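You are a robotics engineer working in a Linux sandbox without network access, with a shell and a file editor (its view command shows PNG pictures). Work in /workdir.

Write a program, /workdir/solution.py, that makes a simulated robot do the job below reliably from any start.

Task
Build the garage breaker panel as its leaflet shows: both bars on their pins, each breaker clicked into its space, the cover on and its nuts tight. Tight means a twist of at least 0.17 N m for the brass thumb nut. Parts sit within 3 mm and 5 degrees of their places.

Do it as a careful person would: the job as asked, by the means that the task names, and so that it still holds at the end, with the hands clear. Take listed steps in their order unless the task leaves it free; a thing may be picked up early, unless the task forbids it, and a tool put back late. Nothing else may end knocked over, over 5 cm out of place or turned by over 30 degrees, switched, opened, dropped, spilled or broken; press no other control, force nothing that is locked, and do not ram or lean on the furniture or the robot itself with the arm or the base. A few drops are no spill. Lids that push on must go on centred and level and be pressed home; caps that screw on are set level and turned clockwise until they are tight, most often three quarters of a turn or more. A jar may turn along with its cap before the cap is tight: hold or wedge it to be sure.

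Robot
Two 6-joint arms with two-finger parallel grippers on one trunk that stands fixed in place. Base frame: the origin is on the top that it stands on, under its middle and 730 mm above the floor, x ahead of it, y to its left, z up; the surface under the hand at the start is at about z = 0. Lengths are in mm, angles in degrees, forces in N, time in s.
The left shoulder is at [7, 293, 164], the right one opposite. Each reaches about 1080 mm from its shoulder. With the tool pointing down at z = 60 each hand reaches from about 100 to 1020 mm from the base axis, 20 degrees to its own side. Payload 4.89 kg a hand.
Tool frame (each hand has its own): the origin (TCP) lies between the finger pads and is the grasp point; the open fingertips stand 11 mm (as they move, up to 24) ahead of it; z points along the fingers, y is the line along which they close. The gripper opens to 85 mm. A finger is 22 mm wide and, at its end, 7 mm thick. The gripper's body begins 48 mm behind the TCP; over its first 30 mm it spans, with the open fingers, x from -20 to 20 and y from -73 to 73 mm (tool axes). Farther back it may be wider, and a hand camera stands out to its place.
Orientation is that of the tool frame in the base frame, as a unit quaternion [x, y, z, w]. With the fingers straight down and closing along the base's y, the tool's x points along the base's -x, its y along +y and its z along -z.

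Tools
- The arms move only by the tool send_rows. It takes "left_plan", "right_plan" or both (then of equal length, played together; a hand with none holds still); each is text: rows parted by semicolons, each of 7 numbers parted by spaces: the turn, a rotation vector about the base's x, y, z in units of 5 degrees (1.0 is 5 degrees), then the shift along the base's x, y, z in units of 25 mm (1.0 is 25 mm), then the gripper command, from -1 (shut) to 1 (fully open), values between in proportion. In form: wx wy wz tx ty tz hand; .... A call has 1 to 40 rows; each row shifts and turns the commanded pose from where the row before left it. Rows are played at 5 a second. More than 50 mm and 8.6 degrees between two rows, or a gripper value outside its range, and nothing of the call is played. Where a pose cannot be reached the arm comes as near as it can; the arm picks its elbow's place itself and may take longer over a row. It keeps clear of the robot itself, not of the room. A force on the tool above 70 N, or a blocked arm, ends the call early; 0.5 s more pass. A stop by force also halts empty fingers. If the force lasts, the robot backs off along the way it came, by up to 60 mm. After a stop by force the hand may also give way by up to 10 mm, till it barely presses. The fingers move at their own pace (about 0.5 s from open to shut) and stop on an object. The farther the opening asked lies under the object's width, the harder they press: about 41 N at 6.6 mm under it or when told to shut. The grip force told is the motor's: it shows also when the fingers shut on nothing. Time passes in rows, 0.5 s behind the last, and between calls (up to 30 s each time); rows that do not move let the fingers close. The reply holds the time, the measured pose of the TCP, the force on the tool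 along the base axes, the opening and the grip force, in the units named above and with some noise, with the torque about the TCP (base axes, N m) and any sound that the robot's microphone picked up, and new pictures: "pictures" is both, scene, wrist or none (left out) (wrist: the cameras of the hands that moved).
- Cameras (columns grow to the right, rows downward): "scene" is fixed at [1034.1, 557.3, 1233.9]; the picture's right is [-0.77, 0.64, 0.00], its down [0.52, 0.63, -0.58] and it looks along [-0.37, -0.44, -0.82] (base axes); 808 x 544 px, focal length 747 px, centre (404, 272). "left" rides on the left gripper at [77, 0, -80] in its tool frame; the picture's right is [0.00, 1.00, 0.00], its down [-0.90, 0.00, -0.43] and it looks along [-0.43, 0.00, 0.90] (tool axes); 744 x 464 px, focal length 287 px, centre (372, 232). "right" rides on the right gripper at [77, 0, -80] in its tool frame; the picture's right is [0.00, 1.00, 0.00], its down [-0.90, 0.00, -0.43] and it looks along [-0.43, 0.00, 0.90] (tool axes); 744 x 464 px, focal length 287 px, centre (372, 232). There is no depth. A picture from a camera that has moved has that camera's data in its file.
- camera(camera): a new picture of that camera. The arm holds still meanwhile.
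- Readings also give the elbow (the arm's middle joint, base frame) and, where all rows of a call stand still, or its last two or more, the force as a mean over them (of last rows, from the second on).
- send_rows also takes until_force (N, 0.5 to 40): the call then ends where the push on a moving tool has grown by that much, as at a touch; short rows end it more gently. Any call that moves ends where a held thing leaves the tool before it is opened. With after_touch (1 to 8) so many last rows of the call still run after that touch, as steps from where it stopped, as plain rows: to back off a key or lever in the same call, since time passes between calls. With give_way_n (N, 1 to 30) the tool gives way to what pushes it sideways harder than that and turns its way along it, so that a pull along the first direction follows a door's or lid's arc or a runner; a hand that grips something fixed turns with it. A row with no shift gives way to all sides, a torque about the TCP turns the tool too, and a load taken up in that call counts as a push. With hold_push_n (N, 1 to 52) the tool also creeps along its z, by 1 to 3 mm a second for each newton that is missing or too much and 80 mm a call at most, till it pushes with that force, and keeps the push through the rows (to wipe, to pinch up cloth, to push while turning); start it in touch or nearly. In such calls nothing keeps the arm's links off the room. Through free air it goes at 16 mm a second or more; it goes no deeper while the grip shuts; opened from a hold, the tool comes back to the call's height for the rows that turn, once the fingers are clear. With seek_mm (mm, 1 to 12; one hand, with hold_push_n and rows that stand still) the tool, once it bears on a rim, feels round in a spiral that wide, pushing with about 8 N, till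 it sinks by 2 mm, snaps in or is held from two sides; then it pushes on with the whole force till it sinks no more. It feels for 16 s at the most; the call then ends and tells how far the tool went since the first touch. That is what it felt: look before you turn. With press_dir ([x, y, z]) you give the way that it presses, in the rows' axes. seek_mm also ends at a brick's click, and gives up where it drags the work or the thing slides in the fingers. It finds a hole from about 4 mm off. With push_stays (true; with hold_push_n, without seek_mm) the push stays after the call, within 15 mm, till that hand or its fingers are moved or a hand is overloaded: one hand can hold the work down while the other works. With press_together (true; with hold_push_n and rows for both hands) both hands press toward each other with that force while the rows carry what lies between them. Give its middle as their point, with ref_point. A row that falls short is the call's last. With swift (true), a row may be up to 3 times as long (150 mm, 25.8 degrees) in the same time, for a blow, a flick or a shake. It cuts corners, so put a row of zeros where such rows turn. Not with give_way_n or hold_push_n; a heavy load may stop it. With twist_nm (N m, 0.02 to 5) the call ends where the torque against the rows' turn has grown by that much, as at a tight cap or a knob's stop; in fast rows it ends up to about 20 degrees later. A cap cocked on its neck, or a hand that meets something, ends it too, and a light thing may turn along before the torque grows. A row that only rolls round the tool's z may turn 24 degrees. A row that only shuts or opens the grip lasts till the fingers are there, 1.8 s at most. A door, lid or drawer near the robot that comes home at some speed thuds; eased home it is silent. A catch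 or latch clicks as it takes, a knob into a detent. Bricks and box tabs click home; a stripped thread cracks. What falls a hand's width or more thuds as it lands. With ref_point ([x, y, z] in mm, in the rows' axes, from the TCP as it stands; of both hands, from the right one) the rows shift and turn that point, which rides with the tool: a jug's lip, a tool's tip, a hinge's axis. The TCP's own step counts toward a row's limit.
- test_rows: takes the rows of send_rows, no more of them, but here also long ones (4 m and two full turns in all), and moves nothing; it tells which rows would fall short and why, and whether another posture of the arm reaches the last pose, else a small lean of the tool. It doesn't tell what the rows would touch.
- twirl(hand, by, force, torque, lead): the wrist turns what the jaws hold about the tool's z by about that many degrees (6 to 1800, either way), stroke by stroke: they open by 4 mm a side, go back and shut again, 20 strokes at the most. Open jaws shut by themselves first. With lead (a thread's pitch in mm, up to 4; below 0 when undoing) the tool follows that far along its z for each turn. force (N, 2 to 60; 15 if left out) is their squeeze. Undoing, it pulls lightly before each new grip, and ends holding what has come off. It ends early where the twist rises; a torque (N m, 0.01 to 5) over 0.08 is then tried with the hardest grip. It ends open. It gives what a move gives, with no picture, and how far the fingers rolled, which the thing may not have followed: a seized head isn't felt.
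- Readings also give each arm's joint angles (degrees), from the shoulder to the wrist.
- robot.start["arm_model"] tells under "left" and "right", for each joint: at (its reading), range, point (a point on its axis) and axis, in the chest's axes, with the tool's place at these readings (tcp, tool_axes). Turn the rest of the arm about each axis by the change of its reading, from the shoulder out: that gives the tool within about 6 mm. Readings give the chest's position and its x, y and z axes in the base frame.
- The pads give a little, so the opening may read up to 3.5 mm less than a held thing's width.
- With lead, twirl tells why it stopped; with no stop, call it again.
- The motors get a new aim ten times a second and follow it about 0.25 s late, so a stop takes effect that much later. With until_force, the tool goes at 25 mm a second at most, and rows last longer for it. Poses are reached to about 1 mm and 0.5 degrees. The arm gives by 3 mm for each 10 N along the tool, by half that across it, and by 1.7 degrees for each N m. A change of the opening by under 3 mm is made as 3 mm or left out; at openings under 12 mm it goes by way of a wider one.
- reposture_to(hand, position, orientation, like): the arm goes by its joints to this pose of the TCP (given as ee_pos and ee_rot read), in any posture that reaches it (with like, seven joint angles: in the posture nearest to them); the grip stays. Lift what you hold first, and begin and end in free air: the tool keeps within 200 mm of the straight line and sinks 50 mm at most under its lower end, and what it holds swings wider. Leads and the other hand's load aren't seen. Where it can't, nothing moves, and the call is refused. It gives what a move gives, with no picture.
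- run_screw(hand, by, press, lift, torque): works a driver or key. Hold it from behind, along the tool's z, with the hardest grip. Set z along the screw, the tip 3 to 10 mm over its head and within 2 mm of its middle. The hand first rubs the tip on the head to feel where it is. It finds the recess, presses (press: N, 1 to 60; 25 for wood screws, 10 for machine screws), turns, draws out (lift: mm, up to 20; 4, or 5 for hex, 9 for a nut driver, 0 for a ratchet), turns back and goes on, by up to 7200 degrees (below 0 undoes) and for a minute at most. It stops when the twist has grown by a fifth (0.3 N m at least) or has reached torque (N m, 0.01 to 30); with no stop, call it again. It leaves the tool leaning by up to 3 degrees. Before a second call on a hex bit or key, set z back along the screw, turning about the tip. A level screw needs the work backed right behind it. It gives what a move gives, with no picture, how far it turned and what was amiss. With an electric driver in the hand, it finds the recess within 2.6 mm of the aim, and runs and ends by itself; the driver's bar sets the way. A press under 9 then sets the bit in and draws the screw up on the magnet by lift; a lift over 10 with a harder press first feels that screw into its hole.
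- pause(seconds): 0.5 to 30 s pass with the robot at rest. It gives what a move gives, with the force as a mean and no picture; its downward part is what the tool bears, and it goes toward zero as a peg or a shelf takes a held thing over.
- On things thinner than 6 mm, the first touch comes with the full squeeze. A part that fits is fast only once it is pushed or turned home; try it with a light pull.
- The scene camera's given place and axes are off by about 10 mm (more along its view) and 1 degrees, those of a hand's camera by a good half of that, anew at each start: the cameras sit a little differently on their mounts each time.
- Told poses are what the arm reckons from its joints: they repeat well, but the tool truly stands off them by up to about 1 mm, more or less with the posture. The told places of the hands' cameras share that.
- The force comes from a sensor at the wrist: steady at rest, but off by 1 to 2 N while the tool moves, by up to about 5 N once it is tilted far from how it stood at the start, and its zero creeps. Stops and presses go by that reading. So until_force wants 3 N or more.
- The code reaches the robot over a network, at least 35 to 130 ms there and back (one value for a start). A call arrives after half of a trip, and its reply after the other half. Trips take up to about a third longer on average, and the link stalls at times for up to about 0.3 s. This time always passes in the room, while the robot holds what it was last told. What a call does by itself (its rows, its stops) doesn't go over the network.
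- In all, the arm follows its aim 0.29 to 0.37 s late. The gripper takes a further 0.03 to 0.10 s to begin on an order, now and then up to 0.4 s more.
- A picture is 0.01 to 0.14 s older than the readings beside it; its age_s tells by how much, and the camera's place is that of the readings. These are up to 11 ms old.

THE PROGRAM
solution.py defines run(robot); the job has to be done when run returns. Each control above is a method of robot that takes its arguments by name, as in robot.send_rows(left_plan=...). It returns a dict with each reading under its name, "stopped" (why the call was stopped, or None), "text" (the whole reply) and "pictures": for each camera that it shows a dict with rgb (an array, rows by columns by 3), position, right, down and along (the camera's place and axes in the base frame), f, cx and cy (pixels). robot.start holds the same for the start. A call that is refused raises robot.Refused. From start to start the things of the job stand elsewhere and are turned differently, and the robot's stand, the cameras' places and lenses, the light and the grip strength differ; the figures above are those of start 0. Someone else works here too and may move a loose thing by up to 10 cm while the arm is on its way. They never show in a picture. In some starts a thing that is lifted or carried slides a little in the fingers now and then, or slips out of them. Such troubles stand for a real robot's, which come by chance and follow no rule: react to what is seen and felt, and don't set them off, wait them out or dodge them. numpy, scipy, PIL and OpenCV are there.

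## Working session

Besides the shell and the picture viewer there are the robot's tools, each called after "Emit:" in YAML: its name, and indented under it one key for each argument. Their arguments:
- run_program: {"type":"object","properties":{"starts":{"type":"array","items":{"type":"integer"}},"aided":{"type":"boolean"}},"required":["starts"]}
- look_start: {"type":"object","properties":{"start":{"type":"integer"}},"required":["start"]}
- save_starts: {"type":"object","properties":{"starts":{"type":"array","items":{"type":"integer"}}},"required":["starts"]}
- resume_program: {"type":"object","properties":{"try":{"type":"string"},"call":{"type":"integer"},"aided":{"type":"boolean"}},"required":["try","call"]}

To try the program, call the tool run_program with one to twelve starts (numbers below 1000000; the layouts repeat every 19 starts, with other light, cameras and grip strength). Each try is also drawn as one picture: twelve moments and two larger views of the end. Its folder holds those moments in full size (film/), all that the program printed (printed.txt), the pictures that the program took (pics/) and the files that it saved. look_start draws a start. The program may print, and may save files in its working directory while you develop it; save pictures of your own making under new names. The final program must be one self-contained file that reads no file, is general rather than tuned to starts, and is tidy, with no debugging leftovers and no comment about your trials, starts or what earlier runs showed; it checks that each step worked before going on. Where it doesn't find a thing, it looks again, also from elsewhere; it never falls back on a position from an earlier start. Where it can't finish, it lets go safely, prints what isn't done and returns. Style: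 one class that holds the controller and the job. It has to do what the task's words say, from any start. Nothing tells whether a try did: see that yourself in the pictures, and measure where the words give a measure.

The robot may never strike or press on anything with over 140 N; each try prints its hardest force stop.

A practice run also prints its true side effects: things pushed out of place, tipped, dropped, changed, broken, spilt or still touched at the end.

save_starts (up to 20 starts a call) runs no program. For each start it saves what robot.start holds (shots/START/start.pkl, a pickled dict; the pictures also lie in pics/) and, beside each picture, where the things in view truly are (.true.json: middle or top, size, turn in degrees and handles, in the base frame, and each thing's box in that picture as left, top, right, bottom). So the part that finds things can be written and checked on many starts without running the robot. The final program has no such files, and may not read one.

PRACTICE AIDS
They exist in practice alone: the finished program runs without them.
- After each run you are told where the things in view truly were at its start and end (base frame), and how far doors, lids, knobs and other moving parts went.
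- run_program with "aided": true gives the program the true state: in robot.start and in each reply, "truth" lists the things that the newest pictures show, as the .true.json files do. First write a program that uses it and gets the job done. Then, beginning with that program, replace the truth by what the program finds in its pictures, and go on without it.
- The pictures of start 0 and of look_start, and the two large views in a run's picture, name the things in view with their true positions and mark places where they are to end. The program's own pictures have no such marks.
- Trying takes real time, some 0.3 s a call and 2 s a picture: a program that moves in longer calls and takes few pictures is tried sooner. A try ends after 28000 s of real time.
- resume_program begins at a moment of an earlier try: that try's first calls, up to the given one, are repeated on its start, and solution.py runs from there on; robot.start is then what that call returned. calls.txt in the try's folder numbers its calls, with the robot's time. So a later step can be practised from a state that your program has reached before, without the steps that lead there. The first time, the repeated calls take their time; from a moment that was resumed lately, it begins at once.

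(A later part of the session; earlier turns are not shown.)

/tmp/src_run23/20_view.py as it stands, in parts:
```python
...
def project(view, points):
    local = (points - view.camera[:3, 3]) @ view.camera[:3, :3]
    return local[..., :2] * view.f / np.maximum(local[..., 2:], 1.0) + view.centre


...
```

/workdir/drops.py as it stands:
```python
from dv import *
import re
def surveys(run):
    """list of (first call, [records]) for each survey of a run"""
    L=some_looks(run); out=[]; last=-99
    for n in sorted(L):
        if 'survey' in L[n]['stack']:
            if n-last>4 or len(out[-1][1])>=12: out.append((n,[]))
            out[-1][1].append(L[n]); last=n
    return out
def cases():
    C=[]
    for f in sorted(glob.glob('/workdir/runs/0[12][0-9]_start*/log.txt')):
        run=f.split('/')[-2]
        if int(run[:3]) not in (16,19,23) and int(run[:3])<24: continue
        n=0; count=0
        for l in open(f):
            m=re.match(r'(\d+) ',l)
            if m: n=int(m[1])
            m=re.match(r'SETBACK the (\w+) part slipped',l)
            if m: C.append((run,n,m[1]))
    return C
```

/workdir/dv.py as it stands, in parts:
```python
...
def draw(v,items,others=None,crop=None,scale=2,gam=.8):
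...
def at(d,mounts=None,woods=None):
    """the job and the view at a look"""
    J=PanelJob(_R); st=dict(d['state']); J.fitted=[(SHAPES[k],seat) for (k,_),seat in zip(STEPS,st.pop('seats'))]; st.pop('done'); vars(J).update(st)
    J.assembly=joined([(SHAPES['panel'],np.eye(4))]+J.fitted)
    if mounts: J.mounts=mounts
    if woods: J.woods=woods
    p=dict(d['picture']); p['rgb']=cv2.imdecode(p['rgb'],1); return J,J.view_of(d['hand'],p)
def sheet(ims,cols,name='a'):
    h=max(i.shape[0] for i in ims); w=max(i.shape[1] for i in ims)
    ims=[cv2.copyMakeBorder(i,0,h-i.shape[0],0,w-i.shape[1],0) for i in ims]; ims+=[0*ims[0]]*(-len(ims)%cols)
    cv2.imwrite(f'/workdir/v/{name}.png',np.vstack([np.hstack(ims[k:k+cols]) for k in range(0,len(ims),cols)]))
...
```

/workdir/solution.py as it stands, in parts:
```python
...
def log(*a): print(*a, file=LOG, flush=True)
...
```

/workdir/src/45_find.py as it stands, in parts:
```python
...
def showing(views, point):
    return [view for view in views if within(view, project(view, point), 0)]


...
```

Emit:
run_program:
  starts: [70,71,72,73,74,75,76,77,78]
  aided: true

```text
start 70: the program ran to its end; ended at 1162 s after 501 calls; force stops 0; side effects: none; picture: runs/030_start70/film.png
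truly, at the start (base frame, mm): garage breaker panel middle [475.0, 10.0, 47.0], turned 90.0 degrees; neutral bar middle [400.0, -295.0, 26.0], turned 90.0 degrees; ground bar middle [450.0, -295.0, 26.0], turned 90.0 degrees; panel cover middle [535.0, 315.0, 34.0], turned 180.0 degrees; white double breaker middle [643.0, -251.0, 45.0], turned 90.0 degrees; blue breaker middle [454.0, -425.0, 17.0], turned -90.0 degrees; red breaker middle [717.0, -143.0, 19.0], turned 0.0 degrees; blue breaker middle [643.0, -313.0, 45.0], turned 90.0 degrees; yellow breaker middle [720.0, -392.0, 17.0], turned 0.0 degrees; green double breaker middle [544.0, -232.0, 31.0], turned -140.0 degrees; red breaker middle [552.0, -329.0, 21.0], turned -49.0 degrees; blue breaker middle [595.0, 53.0, 21.0], turned -165.0 degrees; red breaker middle [589.0, -408.0, 21.0], turned -94.0 degrees; blue breaker middle [643.0, -189.0, 45.0], turned 90.0 degrees; brass thumb nut middle [617.0, -42.0, 19.0], turned 115.0 degrees; brass thumb nut middle [635.0, 114.0, 19.0], turned -108.0 degrees
truly, at the end (base frame, mm): garage breaker panel middle [475.0, 10.0, 47.0], turned 90.0 degrees; panel cover middle [475.0, 10.0, 75.0], turned 90.0 degrees; white double breaker middle [475.0, -87.0, 55.0], turned 90.0 degrees; blue breaker middle [475.0, 117.0, 55.0], turned 90.0 degrees; red breaker middle [475.0, 97.0, 55.0], turned 90.0 degrees; blue breaker middle [475.0, -19.0, 55.0], turned 90.0 degrees; yellow breaker middle [475.0, 0.0, 55.0], turned 90.0 degrees; green double breaker middle [475.0, 29.0, 55.0], turned 90.0 degrees; red breaker middle [475.0, 59.0, 55.0], turned 90.0 degrees; blue breaker middle [475.0, 78.0, 55.0], turned 91.0 degrees; red breaker middle [475.0, -38.0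, 55.0], turned 90.0 degrees; blue breaker middle [475.0, -58.0, 55.0], turned 90.0 degrees; brass thumb nut middle [407.0, -123.0, 79.0], turned 129.0 degrees; brass thumb nut middle [543.0, -123.0, 79.0], turned -158.0 degrees; brass thumb nut middle [543.0, 143.0, 79.0], turned -142.0 degrees; brass thumb nut middle [407.0, 143.0, 79.0], turned 141.0 degrees
Setback: the silver part slipped out of the right hand.
Setback: the copper part slipped out of the right hand.
Setback: the blue part slipped out of the right hand.
Setback: the blue part slipped out of the right hand.
Setback: the cover part slipped out of the left hand.
The panel is built.
calls 501 clock 1161.8 real 1253 cpu 154

start 71: the program ran to its end; ended at 1868 s after 851 calls; force stops 0; side effects: none; picture: runs/030_start71/film.png
truly, at the start (base frame, mm): garage breaker panel middle [467.0, 14.0, 47.0], turned 89.0 degrees; neutral bar middle [389.0, -291.0, 26.0], turned 89.0 degrees; ground bar middle [439.0, -291.0, 26.0], turned 89.0 degrees; panel cover middle [530.0, 318.0, 34.0], turned 179.0 degrees; white double breaker middle [423.0, -180.0, 31.0], turned -124.0 degrees; blue breaker middle [366.0, -390.0, 21.0], turned -129.0 degrees; red breaker middle [575.0, -248.0, 21.0], turned 159.0 degrees; blue breaker middle [487.0, -318.0, 21.0], turned -169.0 degrees; yellow breaker middle [707.0, -249.0, 19.0], turned -1.0 degrees; green double breaker middle [520.0, -186.0, 45.0], turned 89.0 degrees; red breaker middle [466.0, -424.0, 18.0], turned -91.0 degrees; blue breaker middle [598.0, -66.0, 21.0], turned -33.0 degrees; red breaker middle [639.0, -412.0, 21.0], turned -91.0 degrees; blue breaker middle [713.0, -372.0, 17.0], turned -1.0 degrees;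 brass thumb nut middle [710.0, -120.0, 7.0], turned -51.0 degrees; brass thumb nut middle [612.0, 46.0, 19.0], turned 143.0 degrees
truly, at the end (base frame, mm): garage breaker panel middle [467.0, 13.0, 47.0], turned 89.0 degrees; panel cover middle [467.0, 13.0, 75.0], turned 89.0 degrees; white double breaker middle [466.0, -84.0, 55.0], turned 90.0 degrees; blue breaker middle [468.0, 81.0, 55.0], turned 90.0 degrees; red breaker middle [467.0, -35.0, 55.0], turned 89.0 degrees; blue breaker middle [466.0, -55.0, 55.0], turned 90.0 degrees; yellow breaker middle [467.0, 4.0, 55.0], turned 89.0 degrees; green double breaker middle [467.0, 33.0, 55.0], turned 90.0 degrees; red breaker middle [468.0, 62.0, 55.0], turned 89.0 degrees; blue breaker middle [467.0, -16.0, 55.0], turned 89.0 degrees; red breaker middle [468.0, 101.0, 55.0], turned 89.0 degrees; blue breaker middle [468.0, 120.0, 55.0], turned 89.0 degrees; brass thumb nut middle [537.0, 146.0, 79.0], turned -24.0 degrees; brass thumb nut middle [534.0, -120.0, 79.0], turned 113.0 degrees; brass thumb nut middle [398.0, -119.0, 79.0], turned -178.0 degrees; brass thumb nut middle [401.0, 147.0, 79.0], turned 76.0 degrees
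Setback: the silver part slipped out of the right hand.
Setback: the copper part slipped out of the right hand.
Setback: no copper part is in sight.
Setback: no copper part is in sight.
Setback: the red part slipped out of the right hand.
Setback: the blue part slipped out of the right hand.
Setback: the blue part slipped out of the right hand.
Setback: the red part slipped out of the right hand.
Setback: the cover part slipped out of the left hand.
Setback: the nut part slipped out of the right hand.
Setback: the nut part slipped out of the right hand.
The panel is built.
calls 851 clock 1868.4 real 1933 cpu 286

start 72: the program ran to its end; ended at 616 s after 288 calls; force stops 0; side effects: none; picture: runs/030_start72/film.png
truly, at the start (base frame, mm): garage breaker panel middle [464.0, 37.0, 47.0], turned 91.0 degrees; neutral bar middle [394.0, -269.0, 26.0], turned 91.0 degrees; ground bar middle [444.0, -268.0, 26.0], turned 91.0 degrees; panel cover middle [520.0, 343.0, 34.0], turned -179.0 degrees; white double breaker middle [621.0, -219.0, 31.0], turned -101.0 degrees; blue breaker middle [595.0, 17.0, 21.0], turned -23.0 degrees; red breaker middle [715.0, -78.0, 17.0], turned 1.0 degrees; blue breaker middle [709.0, -363.0, 19.0], turned 1.0 degrees; yellow breaker middle [526.0, -400.0, 17.0], turned -89.0 degrees; green double breaker middle [522.0, -161.0, 45.0], turned 91.0 degrees; red breaker middle [343.0, -339.0, 17.0], turned -179.0 degrees; blue breaker middle [707.0, 13.0, 19.0], turned 1.0 degrees; red breaker middle [546.0, -283.0, 21.0], turned -86.0 degrees; blue breaker middle [635.0, -160.0, 45.0], turned 91.0 degrees; brass thumb nut middle [584.0, -102.0, 19.0], turned 113.0 degrees; brass thumb nut middle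 [593.0, 86.0, 19.0], turned 22.0 degrees
truly, at the end (base frame, mm): garage breaker panel middle [464.0, 37.0, 47.0], turned 91.0 degrees; neutral bar middle [405.0, 36.0, 49.0], turned 91.0 degrees; ground bar middle [527.0, -47.0, 38.0], turned 79.0 degrees; panel cover middle [520.0, 343.0, 34.0], turned -179.0 degrees; white double breaker middle [621.0, -219.0, 31.0], turned -98.0 degrees; blue breaker middle [595.0, 17.0, 21.0], turned -16.0 degrees; red breaker middle [715.0, -78.0, 17.0], turned 1.0 degrees; blue breaker middle [709.0, -363.0, 19.0], turned 1.0 degrees; yellow breaker middle [526.0, -400.0, 17.0], turned -89.0 degrees; green double breaker middle [522.0, -161.0, 45.0], turned 91.0 degrees; red breaker middle [343.0, -339.0, 17.0], turned -179.0 degrees; blue breaker middle [707.0, 13.0, 19.0], turned 1.0 degrees; red breaker middle [546.0, -283.0, 21.0], turned -81.0 degrees; blue breaker middle [635.0, -160.0, 45.0], turned 91.0 degrees; brass thumb nut middle [584.0, -102.0, 19.0], turned 113.0 degrees; brass thumb nut middle [593.0, 86.0, 19.0], turned 22.0 degrees
Setback: the silver part slipped out of the right hand.
Setback: the copper part slipped out of the right hand.
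Setback: the fingers did not close on the copper part.
Setback: no copper part can be taken.
Setback: no copper part can be taken.
Setback: no copper part can be taken.
Setback: no copper part can be taken.
Setback: no copper part can be taken.
Setback: no copper part can be taken.
Stopped: the copper part could not be built in. Not done: copper, white, blue, red, blue, yellow, green, red, blue, red, blue, cover, nut, nut, nut, nut
calls 288 clock 615.6 real 727 cpu 162

start 73: the program ran to its end; ended at 1588 s after 690 calls; force stops 0; side effects: none; picture: runs/030_start73/film.png
truly, at the start (base frame, mm): garage breaker panel middle [425.0, 33.0, 47.0], turned 89.0 degrees; neutral bar middle [344.0, -271.0, 26.0], turned 89.0 degrees; ground bar middle [394.0, -272.0, 26.0], turned 89.0 degrees; panel cover middle [491.0, 337.0, 34.0], turned 179.0 degrees; white double breaker middle [588.0, -231.0, 45.0], turned 89.0 degrees; blue breaker middle [448.0, -276.0, 45.0], turned 6.0 degrees; red breaker middle [602.0, -150.0, 21.0], turned 112.0 degrees; blue breaker middle [640.0, -310.0, 21.0], turned 37.0 degrees; yellow breaker middle [452.0, -379.0, 21.0], turned -100.0 degrees; green double breaker middle [408.0, -153.0, 31.0], turned 114.0 degrees; red breaker middle [497.0, -299.0, 21.0], turned -149.0 degrees; blue breaker middle [665.0, 67.0, 20.0], turned -1.0 degrees; red breaker middle [669.0, -385.0, 17.0], turned -1.0 degrees; blue breaker middle [503.0, -177.0, 21.0], turned 174.0 degrees; brass thumb nut middle [549.0, -32.0, 19.0], turned -176.0 degrees; brass thumb nut middle [639.0, 145.0, 19.0], turned -14.0 degrees
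truly, at the end (base frame, mm): garage breaker panel middle [426.0, 33.0, 47.0], turned 89.0 degrees; neutral bar middle [365.0, 34.0, 49.0], turned 89.0 degrees; ground bar middle [486.0, 31.0, 49.0], turned -91.0 degrees; panel cover middle [513.0, 161.0, 62.0], turned 117.0 degrees; white double breaker middle [424.0, -64.0, 55.0], turned 89.0 degrees; blue breaker middle [424.0, -35.0, 55.0], turned 88.0 degrees; red breaker middle [427.0, 81.0, 55.0], turned 89.0 degrees; blue breaker middle [427.0, 101.0, 55.0], turned 89.0 degrees; yellow breaker middle [425.0, 23.0, 55.0], turned 89.0 degrees; green double breaker middle [426.0, 52.0, 55.0], turned 89.0 degrees; red breaker middle [425.0, -16.0, 55.0], turned 89.0 degrees; blue breaker middle [428.0, 139.0, 55.0], turned 89.0 degrees; red breaker middle [427.0, 120.0, 55.0], turned 89.0 degrees; blue breaker middle [425.0, 4.0, 55.0], turned 89.0 degrees; brass thumb nut middle [549.0, -32.0, 19.0], turned -176.0 degrees; brass thumb nut middle [640.0, 145.0, 19.0], turned -14.0 degrees
Setback: the copper part slipped out of the right hand.
Setback: the copper part slipped out of the right hand.
Setback: the white part slipped out of the right hand.
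Setback: the blue part slipped out of the right hand.
Setback: the yellow part slipped out of the right hand.
Setback: the red part slipped out of the right hand.
Setback: the cover part slipped out of the left hand.
Setback: no cover part can be taken.
Setback: no cover part can be taken.
Setback: no cover part can be taken.
Setback: no cover part can be taken.
Setback: no cover part can be taken.
Setback: no cover part can be taken.
Setback: no cover part can be taken.
Stopped: the cover part could not be built in. Not done: cover, nut, nut, nut, nut
calls 690 clock 1588.1 real 1650 cpu 293

start 74: the program ran to its end; ended at 2031 s after 868 calls; force stops 0; side effects: none; picture: runs/030_start74/film.png
truly, at the start (base frame, mm): garage breaker panel middle [520.0, 3.0, 47.0], turned 90.0 degrees; neutral bar middle [445.0, -302.0, 26.0], turned 90.0 degrees; ground bar middle [495.0, -302.0, 26.0], turned 90.0 degrees; panel cover middle [581.0, 308.0, 34.0], turned 180.0 degrees; white double breaker middle [720.0, -368.0, 31.0], turned -93.0 degrees; blue breaker middle [575.0, -258.0, 45.0], turned 90.0 degrees; red breaker middle [686.0, -94.0, 21.0], turned 41.0 degrees; blue breaker middle [700.0, -171.0, 21.0], turned 142.0 degrees; yellow breaker middle [606.0, -415.0, 21.0], turned -99.0 degrees; green double breaker middle [758.0, -57.0, 30.0], turned 0.0 degrees; red breaker middle [401.0, -300.0, 19.0], turned 180.0 degrees; blue breaker middle [486.0, -209.0, 21.0], turned -92.0 degrees; red breaker middle [598.0, -326.0, 21.0], turned -57.0 degrees; blue breaker middle [735.0, -286.0, 21.0], turned -35.0 degrees; brass thumb nut middle [644.0, -11.0, 19.0], turned -10.0 degrees; brass thumb nut middle [717.0, 141.0,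 19.0], turned 29.0 degrees
truly, at the end (base frame, mm): garage breaker panel middle [521.0, 3.0, 47.0], turned 90.0 degrees; neutral bar middle [461.0, 3.0, 49.0], turned 90.0 degrees; ground bar middle [582.0, 3.0, 49.0], turned -90.0 degrees; panel cover middle [606.0, 224.0, 61.0], turned 148.0 degrees; white double breaker middle [521.0, -94.0, 55.0], turned 90.0 degrees; blue breaker middle [521.0, -65.0, 55.0], turned 90.0 degrees; red breaker middle [521.0, 91.0, 55.0], turned 90.0 degrees; blue breaker middle [521.0, 110.0, 55.0], turned 91.0 degrees; yellow breaker middle [521.0, -6.0, 55.0], turned 89.0 degrees; green double breaker middle [521.0, 23.0, 55.0], turned 90.0 degrees; red breaker middle [521.0, 52.0, 55.0], turned 90.0 degrees; blue breaker middle [521.0, -26.0, 55.0], turned 90.0 degrees; red breaker middle [521.0, -45.0, 55.0], turned 90.0 degrees; blue breaker middle [521.0, 71.0, 55.0], turned 90.0 degrees; brass thumb nut middle [645.0, -11.0, 19.0], turned -10.0 degrees; brass thumb nut middle [718.0, 141.0, 19.0], turned 29.0 degrees
Setback: the silver part slipped out of the left hand.
Setback: the copper part slipped out of the right hand.
Setback: the white part slipped out of the right hand.
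Setback: the yellow part slipped out of the right hand.
Setback: the blue part slipped out of the right hand.
Setback: the blue part slipped out of the right hand.
Setback: the cover part slipped out of the left hand.
Setback: no cover part can be taken.
Setback: no cover part can be taken.
Setback: no cover part can be taken.
Setback: no cover part can be taken.
Setback: no cover part can be taken.
Setback: no cover part can be taken.
Setback: no cover part can be taken.
Stopped: the cover part could not be built in. Not done: cover, nut, nut, nut, nut
calls 868 clock 2031.3 real 2030 cpu 376

start 75: the program ran to its end; ended at 554 s after 263 calls; force stops 0; side effects: none; picture: runs/030_start75/film.png
truly, at the start (base frame, mm): garage breaker panel middle [484.0, 50.0, 47.0], turned 87.0 degrees; neutral bar middle [393.0, -250.0, 26.0], turned 87.0 degrees; ground bar middle [442.0, -253.0, 26.0], turned 87.0 degrees; panel cover middle [560.0, 352.0, 34.0], turned 177.0 degrees; white double breaker middle [695.0, -191.0, 31.0], turned -5.0 degrees; blue breaker middle [615.0, 86.0, 21.0], turned 159.0 degrees; red breaker middle [644.0, -95.0, 45.0], turned 87.0 degrees; blue breaker middle [674.0, -299.0, 21.0], turned 5.0 degrees; yellow breaker middle [487.0, -293.0, 21.0], turned -173.0 degrees; green double breaker middle [525.0, -193.0, 31.0], turned -46.0 degrees; red breaker middle [398.0, -364.0, 22.0], turned -93.0 degrees; blue breaker middle [547.0, -284.0, 45.0], turned -163.0 degrees; red breaker middle [631.0, -367.0, 21.0], turned -92.0 degrees; blue breaker middle [629.0, 1.0, 21.0], turned 169.0 degrees; brass thumb nut middle [396.0, -160.0, 19.0], turned -79.0 degrees; brass thumb nut middle [742.0, 7.0, 7.0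], turned 154.0 degrees
truly, at the end (base frame, mm): garage breaker panel middle [479.0, 51.0, 47.0], turned 87.0 degrees; neutral bar middle [421.0, -141.0, 46.0], turned 86.0 degrees; ground bar middle [442.0, -253.0, 26.0], turned 87.0 degrees; panel cover middle [560.0, 352.0, 34.0], turned 177.0 degrees; white double breaker middle [694.0, -191.0, 31.0], turned -5.0 degrees; blue breaker middle [614.0, 86.0, 21.0], turned 159.0 degrees; red breaker middle [644.0, -95.0, 45.0], turned 87.0 degrees; blue breaker middle [673.0, -299.0, 21.0], turned 7.0 degrees; yellow breaker middle [487.0, -293.0, 21.0], turned -174.0 degrees; green double breaker middle [524.0, -193.0, 31.0], turned -47.0 degrees; red breaker middle [398.0, -365.0, 22.0], turned -93.0 degrees; blue breaker middle [547.0, -284.0, 45.0], turned -163.0 degrees; red breaker middle [631.0, -367.0, 21.0], turned -92.0 degrees; blue breaker middle [628.0, 1.0, 21.0], turned 169.0 degrees; brass thumb nut middle [396.0, -160.0, 19.0], turned -79.0 degrees; brass thumb nut middle [742.0, 7.0, 7.0], turned 154.0 degrees
Setback: the silver part slipped out of the right hand.
Setback: no silver part can be taken.
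Setback: no silver part can be taken.
Setback: no silver part can be taken.
Setback: no silver part can be taken.
Setback: the fingers did not close on the silver part.
Setback: the fingers did not close on the silver part.
Setback: the fingers did not close on the silver part.
Stopped: the silver part could not be built in. Not done: silver, copper, white, blue, red, blue, yellow, green, red, blue, red, blue, cover, nut, nut, nut, nut
calls 263 clock 554.1 real 691 cpu 124

start 76: the program ran to its end; ended at 1433 s after 572 calls; force stops 0; side effects: none; picture: runs/030_start76/film.png
truly, at the start (base frame, mm): garage breaker panel middle [475.0, 10.0, 47.0], turned 90.0 degrees; neutral bar middle [400.0, -295.0, 26.0], turned 90.0 degrees; ground bar middle [450.0, -295.0, 26.0], turned 90.0 degrees; panel cover middle [535.0, 315.0, 34.0], turned 180.0 degrees; white double breaker middle [520.0, -359.0, 31.0], turned -113.0 degrees; blue breaker middle [638.0, -428.0, 18.0], turned -95.0 degrees; red breaker middle [701.0, -7.0, 21.0], turned -1.0 degrees; blue breaker middle [708.0, -247.0, 21.0], turned 1.0 degrees; yellow breaker middle [391.0, -409.0, 21.0], turned -90.0 degrees; green double breaker middle [535.0, -255.0, 31.0], turned 83.0 degrees; red breaker middle [692.0, -119.0, 21.0], turned 25.0 degrees; blue breaker middle [708.0, 66.0, 21.0], turned 0.0 degrees; red breaker middle [618.0, -194.0, 21.0], turned -24.0 degrees; blue breaker middle [704.0, -192.0, 45.0], turned -91.0 degrees; brass thumb nut middle [644.0, 124.0, 19.0], turned -121.0 degrees; brass thumb nut middle [588.0, 14.0, 19.0], turned -90.0 degrees
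truly, at the end (base frame, mm): garage breaker panel middle [475.0, 10.0, 47.0], turned 90.0 degrees; neutral bar middle [415.0, 10.0, 49.0], turned -90.0 degrees; ground bar middle [535.0, 10.0, 49.0], turned -90.0 degrees; panel cover middle [535.0, 315.0, 34.0], turned 180.0 degrees; white double breaker middle [574.0, -165.0, 42.0], turned 136.0 degrees; blue breaker middle [638.0, -428.0, 18.0], turned -95.0 degrees; red breaker middle [701.0, -7.0, 21.0], turned 0.0 degrees; blue breaker middle [708.0, -247.0, 21.0], turned 1.0 degrees; yellow breaker middle [391.0, -409.0, 21.0], turned -90.0 degrees; green double breaker middle [535.0, -255.0, 31.0], turned 75.0 degrees; red breaker middle [692.0, -119.0, 21.0], turned 25.0 degrees; blue breaker middle [708.0, 66.0, 21.0], turned 0.0 degrees; red breaker middle [629.0, -200.0, 21.0], turned -25.0 degrees; blue breaker middle [704.0, -192.0, 45.0], turned -91.0 degrees; brass thumb nut middle [644.0, 124.0, 19.0], turned -121.0 degrees; brass thumb nut middle [588.0, 14.0, 19.0], turned -90.0 degrees
Setback: the silver part slipped out of the right hand.
Setback: the copper part slipped out of the right hand.
Setback: the fingers did not close on the copper part.
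Setback: the fingers did not close on the copper part.
Setback: the fingers did not close on the copper part.
Setback: the copper part slipped out of the right hand.
Setback: the white part slipped out of the right hand.
Setback: no white part is in sight.
Setback: no white part is in sight.
Setback: no white part is in sight.
Setback: no white part is in sight.
Setback: no white part is in sight.
Setback: no white part is in sight.
Setback: no white part is in sight.
Stopped: the white part could not be built in. Not done: white, blue, red, blue, yellow, green, red, blue, red, blue, cover, nut, nut, nut, nut
calls 572 clock 1433.1 real 1547 cpu 427

start 77: the program ran to its end; ended at 2160 s after 945 calls; force stops 0; side effects: none; picture: runs/030_start77/film.png
truly, at the start (base frame, mm): garage breaker panel middle [526.0, -31.0, 47.0], turned 91.0 degrees; neutral bar middle [459.0, -338.0, 26.0], turned 91.0 degrees; ground bar middle [509.0, -337.0, 26.0], turned 91.0 degrees; panel cover middle [578.0, 275.0, 34.0], turned -179.0 degrees; white double breaker middle [769.0, -277.0, 30.0], turned 1.0 degrees; blue breaker middle [588.0, -291.0, 45.0], turned 91.0 degrees; red breaker middle [663.0, -105.0, 21.0], turned 59.0 degrees; blue breaker middle [663.0, -399.0, 21.0], turned 105.0 degrees; yellow breaker middle [543.0, -461.0, 19.0], turned -89.0 degrees; green double breaker middle [586.0, -229.0, 45.0], turned 91.0 degrees; red breaker middle [568.0, -342.0, 21.0], turned 87.0 degrees; blue breaker middle [767.0, 100.0, 19.0], turned 1.0 degrees; red breaker middle [758.0, -465.0, 17.0], turned -89.0 degrees; blue breaker middle [685.0, -272.0, 21.0], turned -42.0 degrees; brass thumb nut middle [769.0, 5.0, 7.0], turned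 51.0 degrees; brass thumb nut middle [770.0, -141.0, 9.0], turned 99.0 degrees
truly, at the end (base frame, mm): garage breaker panel middle [526.0, -31.0, 47.0], turned 91.0 degrees; panel cover middle [525.0, -31.0, 75.0], turned 91.0 degrees; white double breaker middle [529.0, -128.0, 55.0], turned 92.0 degrees; blue breaker middle [528.0, -99.0, 55.0], turned 92.0 degrees; red breaker middle [524.0, 56.0, 55.0], turned 91.0 degrees; blue breaker middle [524.0, 36.0, 55.0], turned 91.0 degrees; yellow breaker middle [526.0, -41.0, 55.0], turned 91.0 degrees; green double breaker middle [526.0, -12.0, 55.0], turned 92.0 degrees; red breaker middle [527.0, -80.0, 55.0], turned 92.0 degrees; blue breaker middle [523.0, 75.0, 55.0], turned 92.0 degrees; red breaker middle [525.0, 17.0, 55.0], turned 91.0 degrees; blue breaker middle [527.0, -60.0, 55.0], turned 92.0 degrees; brass thumb nut middle [597.0, -163.0, 79.0], turned 39.0 degrees; brass thumb nut middle [591.0, 103.0, 79.0], turned -103.0 degrees; brass thumb nut middle [455.0, 100.0, 79.0], turned -6.0 degrees; brass thumb nut middle [461.0, -166.0, 79.0], turned -67.0 degrees
Setback: the silver part slipped out of the right hand.
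Setback: the copper part slipped out of the right hand.
Setback: the blue part slipped out of the right hand.
Setback: the red part slipped out of the right hand.
Setback: the blue part slipped out of the right hand.
Setback: the blue part slipped out of the right hand.
Setback: the yellow part slipped out of the left hand.
Setback: the green part slipped out of the right hand.
Setback: the red part slipped out of the left hand.
Setback: the cover part slipped out of the left hand.
Setback: the nut part slipped out of the left hand.
Setback: the nut part slipped out of the right hand.
Setback: the nut part slipped out of the right hand.
Setback: the nut part slipped out of the left hand.
Setback: the nut part slipped out of the right hand.
The panel is built.
calls 945 clock 2160.3 real 2131 cpu 315

start 78: the program ran to its end; ended at 2718 s after 1224 calls; force stops 0; side effects: none; picture: runs/030_start78/film.png
truly, at the start (base frame, mm): garage breaker panel middle [538.0, 21.0, 47.0], turned 93.0 degrees; neutral bar middle [482.0, -288.0, 26.0], turned 93.0 degrees; ground bar middle [532.0, -285.0, 26.0], turned 93.0 degrees; panel cover middle [580.0, 329.0, 34.0], turned -177.0 degrees; white double breaker middle [685.0, -24.0, 31.0], turned -113.0 degrees; blue breaker middle [679.0, -395.0, 21.0], turned -88.0 degrees; red breaker middle [714.0, -105.0, 45.0], turned 93.0 degrees; blue breaker middle [650.0, -306.0, 21.0], turned 125.0 degrees; yellow breaker middle [433.0, -323.0, 17.0], turned -177.0 degrees; green double breaker middle [800.0, -176.0, 27.0], turned 1.0 degrees; red breaker middle [607.0, -381.0, 21.0], turned -93.0 degrees; blue breaker middle [503.0, -183.0, 21.0], turned -91.0 degrees; red breaker middle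 [738.0, -326.0, 21.0], turned 176.0 degrees; blue breaker middle [690.0, -152.0, 21.0], turned -115.0 degrees; brass thumb nut middle [759.0, 93.0, 19.0], turned -101.0 degrees; brass thumb nut middle [756.0, 5.0, 19.0], turned -4.0 degrees
truly, at the end (base frame, mm): garage breaker panel middle [538.0, 22.0, 47.0], turned 93.0 degrees; neutral bar middle [478.0, 19.0, 49.0], turned -87.0 degrees; ground bar middle [599.0, 26.0, 49.0], turned 93.0 degrees; panel cover middle [549.0, 44.0, 95.0], turned 100.0 degrees; white double breaker middle [544.0, -75.0, 55.0], turned 94.0 degrees; blue breaker middle [532.0, 128.0, 55.0], turned 94.0 degrees; red breaker middle [541.0, -27.0, 55.0], turned 94.0 degrees; blue breaker middle [534.0, 89.0, 55.0], turned 94.0 degrees; yellow breaker middle [539.0, 12.0, 55.0], turned 94.0 degrees; green double breaker middle [537.0, 41.0, 55.0], turned 94.0 degrees; red breaker middle [533.0, 109.0, 55.0], turned 94.0 degrees; blue breaker middle [543.0, -46.0, 55.0], turned 93.0 degrees; red breaker middle [536.0, 70.0, 55.0], turned 93.0 degrees; blue breaker middle [540.0, -7.0, 55.0], turned 94.0 degrees; brass thumb nut middle [760.0, 93.0, 19.0], turned -101.0 degrees; brass thumb nut middle [756.0, 6.0, 19.0], turned -4.0 degrees
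Setback: the silver part slipped out of the right hand.
Setback: the silver part slipped out of the right hand.
Setback: no silver part is in sight.
Setback: no silver part is in sight.
Setback: no silver part is in sight.
Setback: no silver part is in sight.
Setback: the copper part slipped out of the right hand.
Setback: no copper part is in sight.
Setback: no copper part is in sight.
Setback: the white part slipped out of the right hand.
Setback: the blue part slipped out of the right hand.
Setback: the blue part slipped out of the right hand.
Setback: the yellow part slipped out of the right hand.
Setback: the green part slipped out of the right hand.
Setback: the red part slipped out of the left hand.
Setback: the fingers did not close on the red part.
the red part is not seen in the left hand
Setback: the red part slipped out of the left hand.
Setback: the blue part slipped out of the right hand.
Setback: the cover part slipped out of the left hand.
Setback: no cover part can be taken.
Setback: no cover part can be taken.
Setback: the leaflet or the panel was not found.
Setback: the leaflet or the panel was not found.
Setback: no cover part can be taken.
Setback: no cover part can be taken.
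Setback: no cover part can be taken.
Stopped: the cover part could not be built in. Not done: cover, nut, nut, nut, nut
calls 1224 clock 2717.5 real 2619 cpu 435
```

```bash
cd /workdir && ls runs | tail -10 && cp -r src /tmp/src_run30; for s in 72 73 74 75 76 78; do echo == $s; grep -E "PLAN|SETBACK|DROP|find|drag" runs/030_start$s/log.txt | awk '/DROP/{buf=""} {buf=buf"\n"$0} END{print buf}' | cut -c1-190 | awk '{k=$0; sub(/call [0-9]+/,"",k); sub(/[0-9]+s$/,"",k)} !s[k]++' | head -14; done
```

```text
029_start48
030_start70
030_start71
030_start72
030_start73
030_start74
030_start75
030_start76
030_start77
030_start78
== 72

DROP copper
SETBACK the copper part slipped out of the right hand
     find copper 1 [([447.0, 53.0, 48.0], 0.5, 0.22), ([529.0, -48.0, 35.0], 1, 0.12)]
     find copper 1 [([440.0, 73.0, 56.0], 0.5, 0.27), ([528.0, -49.0, 36.0], 1, 0.1)]
PLAN call 117 step 1 copper copper left  cost 2.4 part [439.7  71.5  49.5 -11.7 -12.5 -89.7] w 12 tilt 15
SETBACK the fingers did not close on the copper part
     find copper 1 [([529.0, -49.0, 36.0], 1, 0.18), ([450.0, -39.0, 44.0], 1, 0.04)]
     find copper 1 [([530.0, -47.0, 34.0], 1, 0.22), ([447.0, 63.0, 46.0], 0, 0.07)]
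PLAN call 157 step 1 copper NONE 8s
SETBACK no copper part can be taken
== 73

DROP cover
SETBACK the cover part slipped out of the left hand
     find cover 1 [([216.0, 167.0, 23.0], 0, 0.7), ([216.0, 167.0, 23.0], 0, 0.7)]
PLAN call 534 step 12 cover NONE 1s
SETBACK no cover part can be taken
== 74

DROP cover
SETBACK the cover part slipped out of the left hand
     find cover 1 [([275.0, -11.0, 26.0], 0, 0.35), ([550.0, 50.0, 123.0], 1, 0.05)]
     find nut 2 [([718.0, 141.0, 18.0], 0, 0.04), ([648.0, 175.0, 19.0], 0, 0.04), ([506.0, -3.0, 90.0], 1, 0.04)]
     find nut 1 [([645.0, -1.0, 33.0], 2, 0.1), ([615.0, 40.0, 52.0], 1, 0.06)]
     find nut 1 [([750.0, 72.0, 25.0], 0.5, 0.08), ([718.0, 142.0, 21.0], 0.5, 0.05)]
     find nut 1 [([510.0, -6.0, 92.0], 2, 0.04), ([765.0, 65.0, 7.0], 0, 0.03)]
     find nut 1 [([649.0, 176.0, 18.0], 0, 0.11), ([718.0, 142.0, 18.0], 0, 0.04)]
PLAN call 563 step 12 cover NONE 2s
SETBACK no cover part can be taken
     find nut 2 [([758.0, 64.0, 21.0], 0.5, 0.12), ([645.0, -10.0, 18.0], 0, 0.03), ([507.0, -6.0, 93.0], 1, 0.03)]
     find nut 1 [([646.0, -10.0, 20.0], 0, 0.04), ([764.0, 65.0, 8.0], 0, 0.03)]
     find nut 1 [([650.0, 166.0, 22.0], 0.5, 0.07), ([516.0, -6.0, 90.0], 2, 0.06)]
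== 75

DROP silver
SETBACK the silver part slipped out of the right hand
     find silver 1 [([561.0, 66.0, 63.0], 1, 0.16), ([958.0, 423.0, 11.0], 0, 0.07)]
     find silver 1 [([562.0, 34.0, 59.0], 1, 0.2), ([435.0, 25.0, 42.0], 1, 0.07)]
PLAN call 77 step 0 silver NONE 14s
SETBACK no silver part can be taken
PLAN call 182 step 0 silver silver left HANDOVER cost 8.1 part [555.6  26.5  56.4  67.   63.6  68.6] w 13 tilt 5
SETBACK the fingers did not close on the silver part
PLAN call 216 step 0 silver silver right HANDOVER cost 8.3 part [553.2  16.   56.2  67.2  63.8  68.8] w 13 tilt 5
PLAN call 218 step 0 silver silver right HANDOVER cost 9.1 part [553.9  28.6  56.2  67.   64.1  69.1] w 13 tilt 4
PLAN call 220 step 0 silver silver left HANDOVER cost 9.2 part [554.3  39.2  56.2  66.9  64.3  69.2] w 13 tilt 4
PLAN call 255 step 0 silver silver left HANDOVER cost 9.2 part [552.7  41.9  56.6  67.6  63.9  68.5] w 13 tilt 45
== 76

DROP white
SETBACK the white part slipped out of the right hand
     find white 1 [([444.0, -7.0, 68.0], 1, 0.09), ([532.0, -71.0, 76.0], 1, 0.08)]
     find white 1 [([525.0, -83.0, 71.0], 1, 0.13), ([416.0, 116.0, 43.0], 1, 0.03)]
     find white 1 [([520.0, -96.0, 83.0], 1, 0.09), ([478.0, 84.0, 50.0], 1, 0.05)]
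SETBACK no white part is in sight
     find white 1 [([531.0, -63.0, 77.0], 1, 0.07), ([437.0, 27.0, 41.0], 1, 0.03)]
     find white 1 [([448.0, -14.0, 74.0], 1, 0.13), ([527.0, -81.0, 80.0], 1, 0.07)]
     find white 1 [([519.0, -77.0, 76.0], 1, 0.13), ([499.0, 135.0, 45.0], 1, 0.08)]
     find white 1 [([437.0, 10.0, 42.0], 1, 0.03), ([528.0, -80.0, 66.0], 1, 0.02)]
     find white 1 [([519.0, -80.0, 76.0], 1, 0.13), ([436.0, 134.0, 47.0], 1, 0.05)]
     find white 1 [([530.0, -69.0, 71.0], 1, 0.04), ([428.0, 31.0, 36.0], 1, 0.01)]
     find white 1 [([522.0, -96.0, 78.0], 1, 0.07), ([452.0, -6.0, 82.0], 1, 0.06)]
== 78

DROP cover
SETBACK the cover part slipped out of the left hand
     find cover 1 [([548.0, 42.0, 76.0], 2, 0.67), ([548.0, 42.0, 94.0], 0, 0.58)]
PLAN call 1068 step 12 cover NONE 0s
SETBACK no cover part can be taken
```

```bash
cd /workdir && cat > /tmp/t.py <<'EOF'
from drops import *
ims=[]
for s,name in ((72,'ground'),(73,'panel cover'),(74,'panel cover'),(75,'neutral'),(76,'white'),(78,'panel cover')):
    S=surveys(f'030_start{s}')
    txt=open(f'runs/030_start{s}/log.txt').read(); n=int(re.findall(r'\n(\d+) ',txt[:txt.rindex('DROP')])[-1])
    recs=[r for k,r in S if k>n][0]
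    tr=[t for d in recs for t in d['truth'] if t['name'].startswith(name)][-1]; c=np.array(tr['centre'],float)
    print(s,n,{k:tr[k] for k in ('centre','tilt','yaw')})
    V=[at(d)[1] for d in recs]
    v=min(showing(V,c),key=lambda v:np.linalg.norm(project(v,c)-v.centre))
    ims.append(draw(v,[],crop=(c,220),scale=1.1 if 'cover' in name else 2))
    pickle.dump(dict(recs=recs,truth=tr,kind={'ground':'copper','neutral':'silver','white':'white','panel cover':'cover'}[name]),open(f'v/drops/030_start{s}_{n+1}.pkl','wb'))
sheet(ims,3)
EOF
python - < /tmp/t.py
```

```text
72 83 {'centre': [527.0, -47.0, 38.0], 'tilt': 72, 'yaw': 79.0}
73 504 {'centre': [513.0, 161.0, 62.0], 'tilt': 29, 'yaw': 117.0}
74 508 {'centre': [606.0, 224.0, 61.0], 'tilt': 20, 'yaw': 148.0}
75 43 {'centre': [423.0, -140.0, 47.0], 'tilt': 89, 'yaw': 84.0}
76 319 {'centre': [574.0, -165.0, 42.0], 'tilt': 165, 'yaw': 136.0}
78 1040 {'centre': [549.0, 44.0, 95.0], 'tilt': 2, 'yaw': 100.0}
```

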